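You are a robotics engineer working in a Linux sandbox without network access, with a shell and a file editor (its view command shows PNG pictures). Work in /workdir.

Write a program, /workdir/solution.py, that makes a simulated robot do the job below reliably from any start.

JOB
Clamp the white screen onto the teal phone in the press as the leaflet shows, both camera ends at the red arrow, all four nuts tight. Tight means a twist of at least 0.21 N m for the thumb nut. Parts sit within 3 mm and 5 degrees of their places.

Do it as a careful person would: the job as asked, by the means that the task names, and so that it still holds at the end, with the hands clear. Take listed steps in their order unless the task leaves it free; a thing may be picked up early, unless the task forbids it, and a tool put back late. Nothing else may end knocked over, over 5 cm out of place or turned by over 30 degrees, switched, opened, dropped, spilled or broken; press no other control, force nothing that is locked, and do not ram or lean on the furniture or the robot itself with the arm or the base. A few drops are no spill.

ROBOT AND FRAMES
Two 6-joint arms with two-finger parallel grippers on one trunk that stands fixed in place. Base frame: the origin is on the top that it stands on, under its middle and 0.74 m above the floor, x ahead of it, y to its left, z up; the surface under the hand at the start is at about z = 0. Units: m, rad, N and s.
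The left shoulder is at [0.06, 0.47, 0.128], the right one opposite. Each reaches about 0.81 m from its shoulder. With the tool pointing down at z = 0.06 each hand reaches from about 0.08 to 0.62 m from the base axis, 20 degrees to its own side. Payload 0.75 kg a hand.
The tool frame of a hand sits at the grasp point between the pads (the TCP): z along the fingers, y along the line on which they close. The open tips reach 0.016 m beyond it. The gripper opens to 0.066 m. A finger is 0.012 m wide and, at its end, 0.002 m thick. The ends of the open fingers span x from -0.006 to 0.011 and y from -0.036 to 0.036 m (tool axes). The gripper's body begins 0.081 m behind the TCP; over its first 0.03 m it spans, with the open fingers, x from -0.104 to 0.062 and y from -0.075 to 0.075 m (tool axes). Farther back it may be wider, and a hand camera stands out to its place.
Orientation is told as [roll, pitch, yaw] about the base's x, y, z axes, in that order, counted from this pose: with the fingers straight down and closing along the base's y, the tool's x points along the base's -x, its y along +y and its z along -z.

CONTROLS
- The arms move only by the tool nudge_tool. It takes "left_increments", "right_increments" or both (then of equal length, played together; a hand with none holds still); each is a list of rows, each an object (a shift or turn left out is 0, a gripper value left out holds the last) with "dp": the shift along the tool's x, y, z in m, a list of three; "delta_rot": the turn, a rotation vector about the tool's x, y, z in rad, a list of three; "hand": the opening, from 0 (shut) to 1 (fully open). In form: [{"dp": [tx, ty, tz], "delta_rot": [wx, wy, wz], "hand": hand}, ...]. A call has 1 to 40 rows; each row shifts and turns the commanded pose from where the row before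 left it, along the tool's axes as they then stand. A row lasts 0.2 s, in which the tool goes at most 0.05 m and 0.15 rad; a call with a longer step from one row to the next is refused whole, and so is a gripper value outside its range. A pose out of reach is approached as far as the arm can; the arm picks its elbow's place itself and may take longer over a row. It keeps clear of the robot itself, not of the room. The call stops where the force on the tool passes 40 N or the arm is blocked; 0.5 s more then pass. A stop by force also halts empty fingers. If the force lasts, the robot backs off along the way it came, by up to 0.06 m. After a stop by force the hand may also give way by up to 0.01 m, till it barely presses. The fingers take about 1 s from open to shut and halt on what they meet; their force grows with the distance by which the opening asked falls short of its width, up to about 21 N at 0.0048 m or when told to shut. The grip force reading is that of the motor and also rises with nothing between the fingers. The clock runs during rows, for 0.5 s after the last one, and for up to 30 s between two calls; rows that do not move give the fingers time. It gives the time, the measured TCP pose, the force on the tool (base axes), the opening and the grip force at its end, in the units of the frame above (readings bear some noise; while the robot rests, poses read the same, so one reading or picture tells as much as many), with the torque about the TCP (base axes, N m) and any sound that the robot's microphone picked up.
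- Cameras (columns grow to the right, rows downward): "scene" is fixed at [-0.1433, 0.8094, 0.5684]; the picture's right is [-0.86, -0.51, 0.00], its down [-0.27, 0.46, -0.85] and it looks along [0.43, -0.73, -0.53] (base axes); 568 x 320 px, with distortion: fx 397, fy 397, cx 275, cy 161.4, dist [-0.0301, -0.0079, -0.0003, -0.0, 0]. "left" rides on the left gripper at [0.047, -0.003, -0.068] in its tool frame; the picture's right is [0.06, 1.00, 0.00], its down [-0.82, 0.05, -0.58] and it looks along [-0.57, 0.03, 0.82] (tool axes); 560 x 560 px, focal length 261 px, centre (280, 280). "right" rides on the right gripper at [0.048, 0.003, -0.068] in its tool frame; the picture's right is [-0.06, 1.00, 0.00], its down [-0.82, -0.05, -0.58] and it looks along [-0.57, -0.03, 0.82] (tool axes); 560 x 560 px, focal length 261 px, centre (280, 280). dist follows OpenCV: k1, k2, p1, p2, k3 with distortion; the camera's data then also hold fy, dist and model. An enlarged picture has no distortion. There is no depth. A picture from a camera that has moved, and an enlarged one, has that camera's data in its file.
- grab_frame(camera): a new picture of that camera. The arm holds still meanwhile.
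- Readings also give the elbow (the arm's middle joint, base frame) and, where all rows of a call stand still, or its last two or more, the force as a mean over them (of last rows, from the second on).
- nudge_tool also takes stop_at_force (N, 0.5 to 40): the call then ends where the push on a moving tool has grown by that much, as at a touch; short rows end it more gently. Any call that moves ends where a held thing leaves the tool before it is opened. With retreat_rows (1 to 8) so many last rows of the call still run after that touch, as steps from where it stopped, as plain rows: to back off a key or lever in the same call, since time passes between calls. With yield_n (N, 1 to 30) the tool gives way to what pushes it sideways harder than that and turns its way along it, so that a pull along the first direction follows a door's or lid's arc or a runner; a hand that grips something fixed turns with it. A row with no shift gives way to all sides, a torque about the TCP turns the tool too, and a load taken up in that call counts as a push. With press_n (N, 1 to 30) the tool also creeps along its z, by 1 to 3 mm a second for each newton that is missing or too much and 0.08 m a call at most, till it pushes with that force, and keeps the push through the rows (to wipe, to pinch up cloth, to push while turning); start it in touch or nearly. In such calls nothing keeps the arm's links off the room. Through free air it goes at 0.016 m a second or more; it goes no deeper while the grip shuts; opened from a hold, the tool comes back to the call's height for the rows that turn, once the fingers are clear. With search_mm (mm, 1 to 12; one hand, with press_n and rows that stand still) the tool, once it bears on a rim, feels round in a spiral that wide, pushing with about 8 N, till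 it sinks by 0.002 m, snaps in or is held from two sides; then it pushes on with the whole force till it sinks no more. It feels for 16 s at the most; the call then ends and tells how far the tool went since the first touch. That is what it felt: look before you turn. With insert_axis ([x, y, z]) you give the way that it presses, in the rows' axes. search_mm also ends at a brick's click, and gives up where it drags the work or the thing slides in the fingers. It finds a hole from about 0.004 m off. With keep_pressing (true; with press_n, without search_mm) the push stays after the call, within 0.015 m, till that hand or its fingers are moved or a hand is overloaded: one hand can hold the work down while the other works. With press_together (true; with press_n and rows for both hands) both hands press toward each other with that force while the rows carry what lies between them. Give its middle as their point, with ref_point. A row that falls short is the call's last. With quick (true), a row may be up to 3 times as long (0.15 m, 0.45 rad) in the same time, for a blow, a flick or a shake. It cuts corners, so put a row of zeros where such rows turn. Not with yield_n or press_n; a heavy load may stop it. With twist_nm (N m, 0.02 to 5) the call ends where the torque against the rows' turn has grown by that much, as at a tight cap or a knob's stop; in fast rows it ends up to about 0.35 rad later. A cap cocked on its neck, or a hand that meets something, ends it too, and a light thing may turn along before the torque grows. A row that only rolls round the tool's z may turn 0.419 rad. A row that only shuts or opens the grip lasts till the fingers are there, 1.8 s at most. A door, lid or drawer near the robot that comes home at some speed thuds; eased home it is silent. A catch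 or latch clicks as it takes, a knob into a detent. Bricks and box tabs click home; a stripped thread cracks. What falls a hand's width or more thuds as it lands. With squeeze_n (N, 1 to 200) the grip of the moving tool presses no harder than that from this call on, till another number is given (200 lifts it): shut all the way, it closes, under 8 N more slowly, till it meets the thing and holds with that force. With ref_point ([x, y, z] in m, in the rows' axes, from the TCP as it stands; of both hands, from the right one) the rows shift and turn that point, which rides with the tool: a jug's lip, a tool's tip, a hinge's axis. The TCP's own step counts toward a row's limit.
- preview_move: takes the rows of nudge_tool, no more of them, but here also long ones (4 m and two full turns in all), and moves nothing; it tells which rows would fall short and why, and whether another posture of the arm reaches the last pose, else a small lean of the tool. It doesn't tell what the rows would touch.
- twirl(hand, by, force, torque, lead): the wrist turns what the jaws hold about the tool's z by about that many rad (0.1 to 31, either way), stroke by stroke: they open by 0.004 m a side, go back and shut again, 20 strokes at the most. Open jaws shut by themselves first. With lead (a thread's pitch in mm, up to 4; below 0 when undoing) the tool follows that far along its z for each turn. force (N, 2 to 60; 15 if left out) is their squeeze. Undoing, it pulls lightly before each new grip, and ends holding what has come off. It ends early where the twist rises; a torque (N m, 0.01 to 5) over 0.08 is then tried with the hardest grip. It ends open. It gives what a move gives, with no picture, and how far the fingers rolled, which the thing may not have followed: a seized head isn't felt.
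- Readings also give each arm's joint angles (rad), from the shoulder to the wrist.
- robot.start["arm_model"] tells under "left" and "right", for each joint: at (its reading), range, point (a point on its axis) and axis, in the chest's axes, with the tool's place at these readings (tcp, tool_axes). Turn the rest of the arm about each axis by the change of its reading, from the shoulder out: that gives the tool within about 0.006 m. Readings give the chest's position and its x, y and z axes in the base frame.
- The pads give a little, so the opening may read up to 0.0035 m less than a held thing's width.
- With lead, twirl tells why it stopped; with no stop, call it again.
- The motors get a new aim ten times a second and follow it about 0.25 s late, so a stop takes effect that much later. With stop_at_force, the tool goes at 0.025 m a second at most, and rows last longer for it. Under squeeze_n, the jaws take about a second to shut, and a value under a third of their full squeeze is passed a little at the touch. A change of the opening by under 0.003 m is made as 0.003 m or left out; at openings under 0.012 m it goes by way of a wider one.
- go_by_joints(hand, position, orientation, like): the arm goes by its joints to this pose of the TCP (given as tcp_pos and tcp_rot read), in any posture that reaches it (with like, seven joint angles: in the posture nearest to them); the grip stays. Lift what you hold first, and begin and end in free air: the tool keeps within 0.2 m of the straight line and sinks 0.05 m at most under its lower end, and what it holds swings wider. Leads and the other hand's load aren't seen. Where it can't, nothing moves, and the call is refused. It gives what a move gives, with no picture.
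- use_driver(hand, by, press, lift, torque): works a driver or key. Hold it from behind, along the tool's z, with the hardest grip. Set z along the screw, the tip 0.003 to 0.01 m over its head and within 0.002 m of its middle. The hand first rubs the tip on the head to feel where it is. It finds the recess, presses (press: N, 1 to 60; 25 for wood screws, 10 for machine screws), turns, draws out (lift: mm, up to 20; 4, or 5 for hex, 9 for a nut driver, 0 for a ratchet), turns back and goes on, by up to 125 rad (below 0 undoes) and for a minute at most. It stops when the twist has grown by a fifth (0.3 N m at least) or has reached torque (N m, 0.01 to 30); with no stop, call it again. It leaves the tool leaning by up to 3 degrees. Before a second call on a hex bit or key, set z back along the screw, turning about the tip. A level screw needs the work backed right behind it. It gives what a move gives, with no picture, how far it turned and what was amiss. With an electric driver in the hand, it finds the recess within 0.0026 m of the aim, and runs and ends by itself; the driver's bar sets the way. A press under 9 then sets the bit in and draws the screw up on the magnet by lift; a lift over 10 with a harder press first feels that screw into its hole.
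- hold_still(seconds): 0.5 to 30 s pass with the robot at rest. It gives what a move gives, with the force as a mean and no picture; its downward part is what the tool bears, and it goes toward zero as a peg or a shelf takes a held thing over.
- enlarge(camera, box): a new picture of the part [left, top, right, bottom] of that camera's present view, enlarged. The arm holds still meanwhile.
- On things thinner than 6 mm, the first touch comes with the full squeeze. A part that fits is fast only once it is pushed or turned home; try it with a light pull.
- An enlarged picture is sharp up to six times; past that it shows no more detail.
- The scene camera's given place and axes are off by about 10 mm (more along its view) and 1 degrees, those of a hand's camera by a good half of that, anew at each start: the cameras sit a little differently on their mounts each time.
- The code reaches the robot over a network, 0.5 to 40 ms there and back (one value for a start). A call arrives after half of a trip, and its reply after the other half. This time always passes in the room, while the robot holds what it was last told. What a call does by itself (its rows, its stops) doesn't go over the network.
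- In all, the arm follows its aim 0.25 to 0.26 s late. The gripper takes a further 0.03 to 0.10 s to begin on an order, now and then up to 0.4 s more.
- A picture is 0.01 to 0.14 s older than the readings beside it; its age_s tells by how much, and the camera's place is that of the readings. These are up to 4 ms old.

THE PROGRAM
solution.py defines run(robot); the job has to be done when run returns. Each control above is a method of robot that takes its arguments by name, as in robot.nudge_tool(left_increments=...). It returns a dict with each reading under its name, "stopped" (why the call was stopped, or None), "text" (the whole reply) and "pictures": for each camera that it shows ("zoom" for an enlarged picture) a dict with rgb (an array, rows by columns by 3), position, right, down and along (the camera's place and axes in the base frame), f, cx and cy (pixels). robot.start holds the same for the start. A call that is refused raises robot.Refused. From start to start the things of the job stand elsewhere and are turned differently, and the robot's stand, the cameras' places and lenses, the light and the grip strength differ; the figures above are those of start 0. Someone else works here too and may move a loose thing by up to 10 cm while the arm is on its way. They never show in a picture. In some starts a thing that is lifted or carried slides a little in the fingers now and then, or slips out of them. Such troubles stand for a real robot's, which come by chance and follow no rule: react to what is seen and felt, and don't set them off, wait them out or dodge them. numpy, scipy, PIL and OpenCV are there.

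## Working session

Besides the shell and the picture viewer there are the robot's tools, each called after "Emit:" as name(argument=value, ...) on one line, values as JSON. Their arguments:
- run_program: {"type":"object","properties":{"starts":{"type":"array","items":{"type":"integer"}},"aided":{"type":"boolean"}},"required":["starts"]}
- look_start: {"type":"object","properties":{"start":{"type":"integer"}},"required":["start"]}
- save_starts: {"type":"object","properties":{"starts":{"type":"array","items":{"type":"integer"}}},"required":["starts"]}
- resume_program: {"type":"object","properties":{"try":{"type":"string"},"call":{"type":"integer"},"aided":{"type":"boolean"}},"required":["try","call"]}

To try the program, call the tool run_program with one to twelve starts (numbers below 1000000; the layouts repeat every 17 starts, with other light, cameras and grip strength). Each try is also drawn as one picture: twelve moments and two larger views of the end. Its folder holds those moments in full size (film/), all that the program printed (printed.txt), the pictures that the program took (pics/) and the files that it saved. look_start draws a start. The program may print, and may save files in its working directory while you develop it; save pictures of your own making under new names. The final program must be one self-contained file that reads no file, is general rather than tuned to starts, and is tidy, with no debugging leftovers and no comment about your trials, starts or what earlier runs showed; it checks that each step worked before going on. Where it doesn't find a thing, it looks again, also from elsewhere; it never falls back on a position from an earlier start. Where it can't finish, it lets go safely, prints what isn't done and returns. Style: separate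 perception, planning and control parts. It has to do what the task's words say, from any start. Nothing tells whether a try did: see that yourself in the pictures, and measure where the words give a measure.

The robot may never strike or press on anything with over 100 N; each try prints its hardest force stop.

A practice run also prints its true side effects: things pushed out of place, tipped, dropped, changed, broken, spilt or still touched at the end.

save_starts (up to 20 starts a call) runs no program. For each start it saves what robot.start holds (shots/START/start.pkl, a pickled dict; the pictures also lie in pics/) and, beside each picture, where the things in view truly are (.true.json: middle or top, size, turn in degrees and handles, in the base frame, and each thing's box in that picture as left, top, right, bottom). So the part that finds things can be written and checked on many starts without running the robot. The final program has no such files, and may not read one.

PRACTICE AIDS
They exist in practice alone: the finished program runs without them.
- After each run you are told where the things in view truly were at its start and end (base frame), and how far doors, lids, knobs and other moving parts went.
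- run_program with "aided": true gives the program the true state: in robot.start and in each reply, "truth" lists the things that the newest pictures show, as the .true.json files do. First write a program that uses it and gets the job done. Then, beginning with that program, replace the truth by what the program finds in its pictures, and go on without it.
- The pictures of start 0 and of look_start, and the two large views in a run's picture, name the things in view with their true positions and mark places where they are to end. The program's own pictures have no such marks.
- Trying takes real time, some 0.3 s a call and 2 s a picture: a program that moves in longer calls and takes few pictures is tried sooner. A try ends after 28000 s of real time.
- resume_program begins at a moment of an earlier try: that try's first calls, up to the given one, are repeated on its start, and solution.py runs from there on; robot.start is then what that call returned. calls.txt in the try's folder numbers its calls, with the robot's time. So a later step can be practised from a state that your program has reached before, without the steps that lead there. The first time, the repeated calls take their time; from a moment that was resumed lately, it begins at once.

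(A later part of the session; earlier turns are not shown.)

```bash
cd /workdir && ls && wc -l src/*.py && cat build.sh && cat dev/ed.py
```

```text
build.sh
dev
pics
runs
shots
solution.py
src
src_023
src_027
src_029
src_030
start0
tmp
   164 src/a_geometry.py
   435 src/b_things.py
   401 src/c_perception.py
   330 src/d_world.py
   453 src/e_planning.py
   192 src/f_control.py
   601 src/g_job.py
  2576 total
#!/bin/bash
# ./build.sh            dev build      ./build.sh extra.py [ck file]   dev build with an experiment / resume
cd /workdir
cat src/*.py dev/hooks.py > solution.py
[ -n "$1" ] && [ "$1" != - ] && cat "$1" >> solution.py
[ -n "$2" ] && python - "$2" >> solution.py <<'P'
import sys,zlib,base64,re
print('_RESUME = (%s, %r)'%(re.findall(r'ck_(\d+)',sys.argv[1])[0],base64.b64encode(zlib.compress(open(sys.argv[1],'rb').read()))))
P
python -c "exec(open('solution.py').read())" && echo built
def sub(path, old, new, n=1):
    s=open(path).read(); assert s.count(old)>=1,(path,old); open(path,'w').write(s.replace(old,new,n))
def between(path,a,b,new):
    s=open(path).read(); i=s.index(a); j=s.index(b,i); open(path,'w').write(s[:i]+new+s[j:])
A,B,P,W,L,C,J=['/workdir/src/'+n+'.py' for n in ('a_geometry','b_things','c_perception','d_world','e_planning','f_control','g_job')]
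```

```bash
cd /workdir && cat src/g_job.py
```

```text
# ======================================================================================
# The job
# ======================================================================================

OUTLOOKS = ((15, 360, 250, -5), (50, 380, 250, 0), (78, 330, 250, -10), (70, 160, 220, -20),
            (10, 160, 220, -20))
# Readings of the wrist's twist, which hold up to 0.07 N m of the joint's own friction.
SNUG, TIGHT, TIGHT_AIM = 0.18, 0.31, 0.40
PARKED = (-5, 250, 220, 0)
PRESS_VIEWS = ((230, 0.0, 0.0), (210, 1.3, 0.0), (210, 2.4, 0.1), (250, 0.0, 0.4),
               (210, -1.3, 0.0), (210, -2.4, 0.1), (190, 0.5, 0.2))


class Job:
    def __init__(self, robot):
        start = robot.start
        self.lenses = {side: start["pictures"][side] for side in SHOULDERS}
        self.calibration = Calibration(
            {side: Linkage(shoulder) for side, shoulder in SHOULDERS.items()},
            {side: inv(tool_reading(start, side)) @ camera_reading(lens)
             for side, lens in self.lenses.items()})
        self.world = World(self.calibration)
        self.planner = Planner(self.world)
        self.arms = {side: Arm(robot, side, self.calibration) for side in SHOULDERS}
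        self.parked = set()
        self.arm = self.arms["left"]
        self.snug, self.tight = set(), set()

    # ---- Getting about and looking ----------------------------------------------------

    def use(self, side):
        """Makes this arm the working one, and takes the other out of its way."""
        for other in self.arms:
            if other != side:
                self.park(other)
        self.arm = self.arms[side]
        self.parked.discard(side)
        return self.arm

    def park(self, side):
        if side not in self.parked:
            self.arm = self.arms[side]
            self.travel(self.planner.outlook(side, *PARKED))
            self.parked.add(side)

    def travel(self, q, gap=None):
        arm = self.arm
        path = self.planner.route(arm.side, arm.q, q, max(arm.gap, gap or 0))
        if path is None:
            raise Trouble(f"the {arm.side} arm has no clear way")
        arm.follow(path, gap=gap)

    def look(self, points=None):
        """A view, enlarged about these points of the base frame if any are given."""
        arm, box = self.arm, None
        if points is not None:
            lens = self.lenses[arm.side]
            seen = transform(inv(arm.tool() @ self.calibration.mount(arm.side)), points)
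            pixels = seen[:, :2] / seen[:, 2:].clip(10) * lens["f"] + (lens["cx"], lens["cy"])
            full = lens["rgb"].shape[0]
            size = int(max(np.ptp(pixels, axis=0).max() + 40, full / 4))
            if size < 0.85 * full:
                corner = (pixels.min(0) + pixels.max(0) - size) / 2
                left, top = corner.clip(0, full - size).astype(int).tolist()
                box = [left, top, left + size, top + size]
        return self.world.prepare(arm.picture(box))

    def views_of(self, target, viewpoints=PRESS_VIEWS):
        """Takes the working arm round a point, and yields a view from each side."""
        for viewpoint in viewpoints:
            q = self.planner.viewpoint(self.arm.side, target, *viewpoint)
            if q is not None:
                self.travel(q, WIDE_OPEN)
                yield self.look()

    def views_of_press(self):
        return self.views_of(transform(self.calibration.press(), BASE.middle))

    def survey(self):
        """Calibrates both arms against the press, and maps the table."""
        world, views = self.world, []
        for side in self.arms:
            arm, own = self.use(side), []
            for outlook in OUTLOOKS:
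                self.travel(self.planner.outlook(side, *outlook))
                own.append(arm.picture())
            world.table_colours[side] = table_colour_of(
                own, [self.calibration.camera(view) for view in own])
            for view in own[:3]:
                world.learn_mount(view)
            views += [world.prepare(view) for view in own]
        if not world.find_press(views):
            raise Trouble("the press is not to be seen")
        for view in [view for view in views if world.sight_press(view) is None]:
            world.sight_press(view)
        world.find_arrow(views)
        world.find_leaflet(views)
        for side in reversed(self.arms):
            self.use(side)
            for view in self.views_of_press():
                world.sight_press(view)
                views.append(view)
        if not world.find_arrow(views):
            raise Trouble("the press's red arrow is not to be seen")
        world.find_leaflet(views)
        world.find_mat(views)
        for kind in (PLATE, *FLATS, *SMALL):
            world.scan(views, kind)

    def search(self, kind, near):
        """Looks all over the table for a thing of this kind, beginning near a point."""
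        spots = np.r_[[near], grid((60, 220, 380, 540), range(-560, 561, 160))]
        for spot in spots[np.argsort(norm(spots - near, axis=1))]:
            self.use("left" if spot[1] > 0 else "right")
            for view in self.views_of(np.r_[spot, 0], PRESS_VIEWS[:1]):
                for other in {kind, *SMALL}:
                    self.world.scan([view], other)
            if self.world.loose(kind):
                return
        raise Trouble(f"no {kind.name} is to be seen")

    def check_press(self):
        """Finds the press again after work that may have shifted it."""
        self.calibration.loosen_press(2, 0.012)
        for view in self.views_of_press():
            before = self.calibration.press()
            if self.world.sight_press(view) is not None:
                note("check press", error(self.calibration.press(), before), truth("base"))
                return
            self.calibration.loosen_press(5, 0.04)
        raise Trouble("the press is no longer to be seen")

    def drag_press(self, side, grasp, places):
        """Takes the bare press by a stud and draws it through these poses."""
        arm = self.use(side)
        self.travel(arm.joints(raised(places[0] @ grasp, 45)), STUD_OPEN)
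        arm.glide(self.press_from_here() @ grasp, 6.0)
        arm.set_gap(0, squeeze_n=200)
        with suppress(Stopped):
            arm.haul([place @ grasp for place in places[1:]])
        arm.relax()
        arm.set_gap(STUD_OPEN)
        self.calibration.loosen_press(4, 0.07, min(
            places, key=lambda place: norm((place @ grasp - arm.tool())[:2, 3])))
        arm.lift(45)
        self.check_press()

    def draw_in_press(self):
        """Slides the press a little toward the arms while one of its studs is hard to reach."""
        home = self.calibration.press()
        for _ in range(3):
            plan = self.planner.stretch(self.calibration.press()) > EASY_REACH and self.planner.drag(home)
            note("stretch", self.planner.stretch(self.calibration.press()), error(self.calibration.press(), home), plan and (plan[0], len(plan[2])))
            if not plan:
                return
            self.drag_press(*plan)

    # ---- Taking and putting -----------------------------------------------------------

    def take(self, plan):
        """Picks the plan's part up; False if it turned out to lie elsewhere."""
        arm, world, part = self.arm, self.world, plan.part
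        kind, grip, planned = part.kind, GRIPS[part.kind], part.place
        rise = rise_over(kind, part.place)
        self.travel(arm.joints(raised(part.place @ plan.grasp, rise)), WIDE_OPEN)
        view = self.look()
        for other in {kind, *SMALL}:
            world.scan([view], other)
        change = to_twist(inv(planned) @ part.place)
        if part not in world.parts or norm(change[:2]) > 12 or abs(change[5]) > 0.3:
            return False
        if self.planner.clearance(footed(kind, part.place) @ plan.grasp, grip.width + grip.spare, [part]) < 0:
            return False
        ready = min(kind.height - grip.tips + 10, rise)
        arm.glide(raised(part.place @ plan.grasp, ready))
        before = part.place
        if not world.sight_loose(self.look(transform(part.place, kind.outline)), part):
            world.parts.remove(part)
            arm.lift(rise - ready + 10)
            return False
        if abs(yaw_of(inv(before) @ part.place)) > 0.3:
            arm.lift(rise - ready + 10)
            return False
        target = part.place @ plan.grasp
        arm.set_gap(grip.width + grip.spare)
        if norm((arm.tool() - target)[:2, 3]) > 2.0:
            arm.glide(raised(target, ready - 5))
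        for _ in range(3):
            arm.glide(target, 6.0)
            miss = (inv(target) @ arm.tool())[:3, 3]
            if miss[2] > -2.2 and (kind is not NUT or abs(miss[0]) < 1.2):
                break
        note("take", kind.name, "at", part.place[:3, 3], "err", error(arm.tool(), target))
        hold = inv(arm.tool()) @ part.place
        arm.set_gap(0, squeeze_n=grip.squeeze)
        if not self.grips(kind):
            raise Trouble(f"the fingers did not close on the {kind.name}")
        hold[1, 3] = inv(plan.grasp)[1, 3]
        part.hold, arm.load = hold, grip.weight
        arm.lift(rise)
        self.check_hold()
        return True

    def grips(self, kind):
        return -5 < self.arm.gap - GRIPS[kind].width < 2.5

    def check_hold(self):
        """Measures how the carried part sits in the fingers."""
        part = self.world.carried()
        before = part.hold
        around = transform(self.arm.tool() @ part.hold, part.kind.outline)
        if not self.grips(part.kind) or not any(self.world.sight_held(self.look(points))
                                                for points in (around, None)):
            raise Trouble(f"the {part.kind.name} is not as it should be in the fingers")
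        note("hold", error(part.hold, before), "gap", self.arm.gap, "SLID" if norm((part.hold - before)[:3, 3]) > 2 else "")

    def release(self):
        part = self.world.carried()
        self.arm.load = 0.0
        self.arm.relax()
        self.arm.set_gap(GRIPS[part.kind].width + 7)
        part.hold = None

    def put_down(self, goal):
        """Sets the carried part down on the table."""
        arm, part = self.arm, self.world.carried()
        rise = rise_over(part.kind, goal)
        self.travel(arm.joints(raised(goal @ inv(part.hold), rise)))
        with suppress(Trouble):
            self.check_hold()
        target = goal @ inv(part.hold)
        arm.glide(raised(target, 12))
        arm.glide(raised(target, -1), 4.0, touching=True)
        part.place = levelled(arm.tool() @ part.hold, goal[2, 3])
        self.release()
        arm.lift(rise)

    # ---- Fitting ----------------------------------------------------------------------

    def press_from_here(self):
        press = self.world.sight_press(self.look())
        note("press", press is not None and error(press, self.calibration.press()))
        return self.calibration.press() if press is None else press

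    def check_fit(self, seat):
        """Makes sure that the carried part can go into its seat as it is held."""
        part = self.world.carried()
        tool = footed(part.kind, self.calibration.press() @ seat) @ inv(part.hold)
        if self.planner.clearance(tool, self.arm.gap) < -1.0:
            raise Trouble(f"as the {part.kind.name} is held, the fingers do not fit into the press")
        if part.kind is NUT and (norm(part.hold[:2, 3]) > 2.8 or tilt_of(part.hold) < np.pi - 0.06):
            raise Trouble("the nut sits askew in the fingers")

    def line_up(self, seat):
        """Brings the carried part close over its seat; returns the tool's pose with it seated."""
        arm, part = self.arm, self.world.carried()
        kind, grip = part.kind, GRIPS[part.kind]
        press, entry = self.calibration.press(), max(grip.entry, -grip.tips)
        aside = pose((-15 if kind is NUT else 0, 0, 0))
        self.check_fit(seat)
        self.travel(arm.joints(raised(press @ seat @ inv(part.hold), rise_over(kind, seat)) @ aside))
        note("arrived", error(arm.tool(), raised(press @ seat @ inv(part.hold), rise_over(kind, seat)) @ aside), "bend", arm.q[2] - 0.196)
        self.check_hold()
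        if kind is not PLATE:
            press = self.press_from_here()
        if kind is NUT:
            seen = self.world.sight_stud(self.look(transform(press @ seat, kind.outline)), seat)
            note("stud", seen is not None and error(seen, press))
            press = press if seen is None else seen
        elif kind is not PLATE:
            arm.glide(raised(press @ seat @ inv(part.hold), entry + 11))
            press = self.press_from_here()
            self.check_hold()
        self.check_fit(seat)
        target = press @ seat @ inv(part.hold)
        note("ready", error(arm.tool(), target), part.hold[:3, 3])
        arm.approach(raised(target, entry + 4), 1.0)
        note("above", error(arm.tool(), target))
        return target

    def lay_in(self, seat):
        """Lowers a flat part between the blocks until the fingertips meet what lies under it."""
        arm, part = self.arm, self.world.carried()
        target = self.line_up(seat)
        tips = transform(target, finger_corners(arm.gap, 1))[:, 2].min()
        arm.glide(raised(target, max(transform(self.calibration.press(), seat[:3, 3])[2] - tips, 0) + 0.5),
                  4.0, touching=True)
        note("down", error(arm.tool(), target))

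    def slide_in(self, seat):
        """Lowers a block into its pocket, or a sleeve or the plate onto the studs."""
        arm, kind = self.arm, self.world.carried().kind
        entry = GRIPS[kind].entry

        def height():
            return (arm.tool() - target)[2, 3]
        for _ in range(3):
            target = self.line_up(seat)
            arm.glide(raised(target, entry - 9), 3.0, touching=True)
            note("try", error(arm.tool(), target))
            if height() < entry - 2.5 or arm.feel_in(3, 6):
                note("in", error(arm.tool(), target))
                if height() > 1.5:
                    arm.glide(raised(target, -1), 4.0, touching=True)
                note("down", error(arm.tool(), target))
                return
            arm.lift(entry + 14 - height())
        raise Trouble(f"the {kind.name} does not go into its seat")

    def fit(self, seat):
        """Puts the carried part into its seat, and sees to it that it lies there."""
        part = self.world.carried()
        (self.lay_in if part.kind in FLATS else self.slide_in)(seat)
        self.release()
        part.seat = seat
        self.calibration.loosen_press(0.5, 0.004)
        self.arm.lift(rise_over(part.kind, seat))
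        self.settle(part)

    def inspections(self, part):
        """Yields a fitted part's pose in the frame of its seat, as one view after another has it."""
        world, kind = self.world, part.kind
        here = [] if kind is PLATE else [self.look()]
        for view in itertools.islice(itertools.chain(here, self.views_of_press()), 4):
            press = self.calibration.press() if kind is PLATE else world.sight_press(view)
            if press is None:
                self.calibration.loosen_press(3, 0.03)
                continue
            seat = press @ part.seat
            sighting = world.sight(view, kind, [seat], spread(1, 1, 0.015, kind.spin(1)), [part])
            if sighting is None or sighting.support < 0.8:
                heights = np.linspace(0, GRIPS[kind].entry, 3)
                sighting = best_of([sighting, world.sight(
                    view, kind, [raised(seat, height) for height in heights],
                    spread(2.5, 2.5, min(0.15, 5 / kind.radius), kind.spin(3)), [part])])
            note("RESULT", kind.name, show(sighting), sighting and error(sighting.place, seat))
            if sighting:
                yield inv(seat) @ sighting.place

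    def settle(self, part):
        """Pushes a fitted part home where it stands proud; one that is out of its seat is loose."""
        kind, grip = part.kind, GRIPS[part.kind]
        spots = np.c_[grip.pushes, np.full(len(grip.pushes), PLATE_THICKNESS if kind is PLATE else kind.height)]
        for pushes in range(4):
            offset = None
            for offset in itertools.islice(self.inspections(part), 2):
                proud = (transform(offset, spots) - spots)[:, 2]
                astray = norm(offset[:2, 3]) > 2.8 or kind.period and abs(yaw_of(offset)) > 0.08
                if not astray and proud.max() < (7 if kind is SLEEVE else 2.2):
                    return
            if offset is None:
                self.world.parts.remove(part)
                raise Trouble(f"the {kind.name} is not to be seen in its seat")
            place = self.world.place_of(part) @ offset
            if astray or pushes == 3 or kind is SLEEVE or kind is PLATE and proud.min() > grip.entry - 4:
                break
            self.push(transform(place, spots[proud.argmax()]), proud.max(), part)
        part.place, part.seat = settled(place), None
        raise Trouble(f"the {kind.name} is not in its seat")

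    def push(self, point, depth, part):
        """Pushes a point of a part down with the shut fingertips."""
        choice = self.planner.push(point, [part])
        if choice is None:
            return
        arm, tool = self.use(choice[0]), choice[1]
        note("PUSH", point, depth)
        self.travel(arm.joints(raised(tool, 45)), 0)
        arm.glide(raised(tool, 5))
        arm.glide(raised(tool, -depth - (14 if part.kind is PLATE else 6)), 3.0, touching=True)
        note("pushed", error(arm.tool(), tool))
        arm.glide(raised(tool, 45))
        arm.set_gap(WIDE_OPEN)

    # ---- The nuts ---------------------------------------------------------------------

    def start_nut(self, seat):
        """Sets the carried nut on its stud and turns it until the thread holds it."""
        arm, nut, press = self.arm, self.world.carried(), self.calibration.press()
        turning = self.planner.turning(arm.side, raised(press @ seat, GRIPS[NUT].entry))
        if turning is None:
            raise Trouble("the hand has no room to turn the nut")
        tool, low, high = turning
        seat = level_pose(*seat[:3, 3], yaw_of(inv(press) @ tool @ level_pose(0, 0, 0, low) @ nut.hold))
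        for _ in range(3):
            target = self.line_up(seat)
            arm.glide(raised(target, GRIPS[NUT].entry - 5), 3.0, touching=True)
            note("down", error(arm.tool(), target))
            if (arm.tool() - target)[2, 3] > GRIPS[NUT].entry + 5:
                raise Trouble("something is in the nut's way")
            nut.seat = raised(seat, GRIPS[NUT].entry)
            arm.roll(high - arm.q[5])
            arm.glide(raised(arm.tool(), 5), 3.0, touching=True)
            self.check_hold()
            height = (arm.tool() @ nut.hold - press @ seat)[2, 3]
            note("started", height, truth("nut", arm.tool()[:3, 3]))
            if height < GRIPS[NUT].entry + 0.8:
                nut.place = levelled(arm.tool() @ nut.hold)
                return self.release()
            nut.seat = None
            arm.lift(12)
        raise Trouble("the nut does not take the thread")

    def straddle(self, nut, stroke):
        """Sets the open fingers round a nut on its stud, with room for a stroke if there is any.

        A snug nut is taken with the middle of the pads, any other on the hand's axis. Returns
        the angle by which the hand can then turn.
        """
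        arm, world = self.arm, self.world
        arm.set_gap(NUT_OPEN)
        turning = self.planner.turning(arm.side, world.place_of(nut))
        if turning is None:
            raise Trouble("the hand has no room to turn the nut")
        _, low, high = turning
        start = max(low, min(arm.q[5], high - stroke))
        astray = (nut.place - arm.tool())[:3, 3] * (1, 1, 0)
        if norm(astray) > 4:
            arm.glide(shifted(arm.tool(), astray), 4.0)
        arm.roll(start - arm.q[5])
        setback = pose((-PAD_CENTRE, 0, 1) if nut in self.snug else (0, 0, 0))
        for _ in range(4):
            if not any(world.sight_nut(self.look(points), nut)
                       for points in (transform(nut.place, NUT.outline), None)):
                raise Trouble("the nut is not to be seen on its stud")
            target = min((nut.place @ grasp @ setback for grasp in grasps(NUT, 0, 0)),
                         key=lambda tool: abs(arm.joints(tool)[5] - start - 0.1))
            miss = (arm.tool() - target)[:3, 3]
            note("nut", "z %.2f" % nut.place[2, 3], miss, truth("nut", nut.place[:3, 3]))
            if norm(miss[:2]) < 1.5 and -1.8 < miss[2] < 2.0:
                break
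            arm.glide(target, 4.0)
            arm.relax()
        arm.roll(arm.joints(target)[5] - arm.q[5])
        return high - arm.q[5]

    def tighten(self, room):
        """Turns the gripped nut on in steps until it is tight or the pads slip on it.

        Returns the highest twist that lasted over two steps.
        """
        arm = self.arm
        end, step, narrowest, twists, most = arm.q[5] + room, 0.04, arm.gap, [0.0], 0.0
        while arm.q[5] < end and most < TIGHT_AIM and arm.gap < narrowest + 0.75:
            arm.roll(step, PITCH)
            if not self.grips(NUT):
                raise Trouble("the nut has slipped from the fingers")
            twists.append(arm.twist())
            most, narrowest = max(most, np.mean(twists[-2:])), min(narrowest, arm.gap)
            step = 0.035 if twists[-1] > SNUG else min(1.5 * step, 0.13)
            if most > SNUG:
                end = min(end, arm.q[5] + 1.0)
            note("twist %.2f idle 0 q6 %.3f gap %.1f" % (twists[-1], arm.q[5], arm.gap), truth("nut", arm.tool()[:3, 3]))
        return most

    def fasten(self, nut):
        """Spins a started nut down with a light grip, and tightens it with the hardest."""
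        arm = self.arm

        def free_turn():
            return 0 if nut in self.snug else max(nut.seat[2, 3] - NUT_SEAT - 0.6, 0) / PITCH * TURN
        for _ in range(20):
            room = self.straddle(nut, 2.0 if nut in self.snug else free_turn() + 3.5)
            spinning = free_turn() > 1
            arm.set_gap(0, squeeze_n=11 if spinning else 200)
            if not self.grips(NUT):
                raise Trouble("the fingers did not close on the nut")
            if spinning:
                with suppress(Stopped):
                    arm.roll(min(room, free_turn()), PITCH, twist_nm=0.1)
                continue
            twist = self.tighten(room)
            arm.relax()
            note("TWIST", twist)
            if twist > SNUG:
                self.snug.add(nut)
            if twist >= TIGHT:
                self.tight.add(nut)
                arm.set_gap(NUT_OPEN)
                arm.lift(25)
                return self.check_press()
        raise Trouble("the nut does not get tight")

    def go_to_nut(self, nut):
        """Brings an open hand down round a nut on its stud."""
        for _ in range(2):
            place = self.world.place_of(nut)
            side = self.planner.turner(place)
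            if side is None:
                raise Trouble("no arm has room to turn the nut")
            arm = self.use(side)
            tool, low, high = self.planner.turning(side, place)
            tool = tool @ level_pose(0, 0, 0, max(low, min(0, high - 3.5)))
            self.travel(arm.joints(raised(tool, 25)), NUT_OPEN + 6)
            if self.world.sight_nut(self.look(transform(place, NUT.outline)), nut):
                arm.glide(shifted(tool, (nut.place - place)[:3, 3]), 6.0)
                return arm.relax()
            self.check_press()
        self.world.parts.remove(nut)
        raise Trouble("a nut is missing from its stud")

    # ---- The order of work ------------------------------------------------------------

    def let_go(self):
        """Sets down what the working hand carries, if it can, and lifts the open hand clear."""
        arm, world, part = self.arm, self.world, self.world.carried()
        for _ in range(3):
            if world.carried() and part.seat is None and arm.gap > 3:
                with suppress(Trouble):
                    place = arm.tool() @ part.hold
                    arm.lift(max(rise_over(part.kind, np.eye(4)) + 15 - place[2, 3], 5), 6.0)
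                    goal = self.planner.resting_place(arm.side, part, arm.tool())
                    if goal is not None:
                        return self.put_down(goal)
        if world.carried():
            part.place, part.hold, arm.load = arm.tool() @ part.hold, None, 0.0
            if part.seat is None and arm.gap < 3:
                world.parts.remove(part)
        with suppress(Trouble):
            arm.relax()
            arm.set_gap(arm.gap + 8)
            arm.lift(max(130 - arm.tool()[2, 3], 10))

    def fit_one(self, kind, seats):
        """Brings one thing of a kind to one of these seats, or a step nearer to that."""
        if not self.world.loose(kind):
            self.search(kind, self.arm.tool()[:2, 3])
        plan = self.planner.fitting(self.world.loose(kind), seats)
        if plan is None:
            raise Trouble(f"no arm can bring a {kind.name} to its seat")
        note("PLAN", kind.name, plan.side, "cost %.2f" % plan.cost, "tilt %.0f" % np.degrees(np.pi - tilt_of(plan.grasp)), "seat" if plan.seat is not None else "table", plan.goal[:2, 3])
        self.planner.failures.append((plan.side, plan.part.place @ plan.grasp))
        self.use(plan.side)
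        if kind is PLATE and plan.seat is not None and not overlaps(kind, plan.part.place, plan.goal):
            self.travel(self.arm.joints(raised(plan.goal @ plan.grasp, 45)), WIDE_OPEN)
            self.calibration.loosen_press(2, 0.01)
            self.press_from_here()
        if self.take(plan):
            if plan.seat is None:
                self.put_down(plan.goal)
            elif kind is NUT:
                self.start_nut(plan.seat)
                self.fasten(plan.part)
            else:
                self.fit(plan.seat)
            checkpoint(self)
        self.planner.failures.pop()

    def advance_nuts(self):
        """Does the next thing that the nuts need."""
        world, press = self.world, self.calibration.press()
        slack = [nut for nut in world.fitted(NUT) if nut not in self.tight]
        seats = [seat for seat in world.free_seats(NUT) if self.planner.turner(press @ seat)]
        if slack:
            self.go_to_nut(slack[0])
            self.fasten(slack[0])
        elif seats:
            self.fit_one(NUT, seats)
        else:
            raise Trouble("a stud is out of both arms' reach")

    def persist(self, step, done, tries):
        """Repeats a step until its work is done, recovering from what goes wrong on the way."""
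        misses = 0
        for _ in range(tries):
            if done():
                return
            try:
                step()
                misses = 0
            except Trouble as trouble:
                note("TROUBLE", trouble)
                misses += 1
                if misses == 6:
                    raise
                self.let_go()
        if not done():
            raise Trouble("the work does not get on")

    def work(self):
        world = self.world
        if not world.has_press:
            self.survey()
            checkpoint(self)
        if not world.fitted():
            self.draw_in_press()
        for kind in (BLOCK, *FLATS, SLEEVE, PLATE):
            self.persist(lambda: self.fit_one(kind, world.free_seats(kind)),
                         lambda: not world.free_seats(kind), 8 + 4 * len(seats_of(kind)))
        for _ in range(2):
            self.tight = set()
            self.persist(self.advance_nuts, lambda: len(self.tight) == 4, 26)
        for side in self.arms:
            self.park(side)
        note("DONE")


def run(robot):
    Job(robot).work()
```

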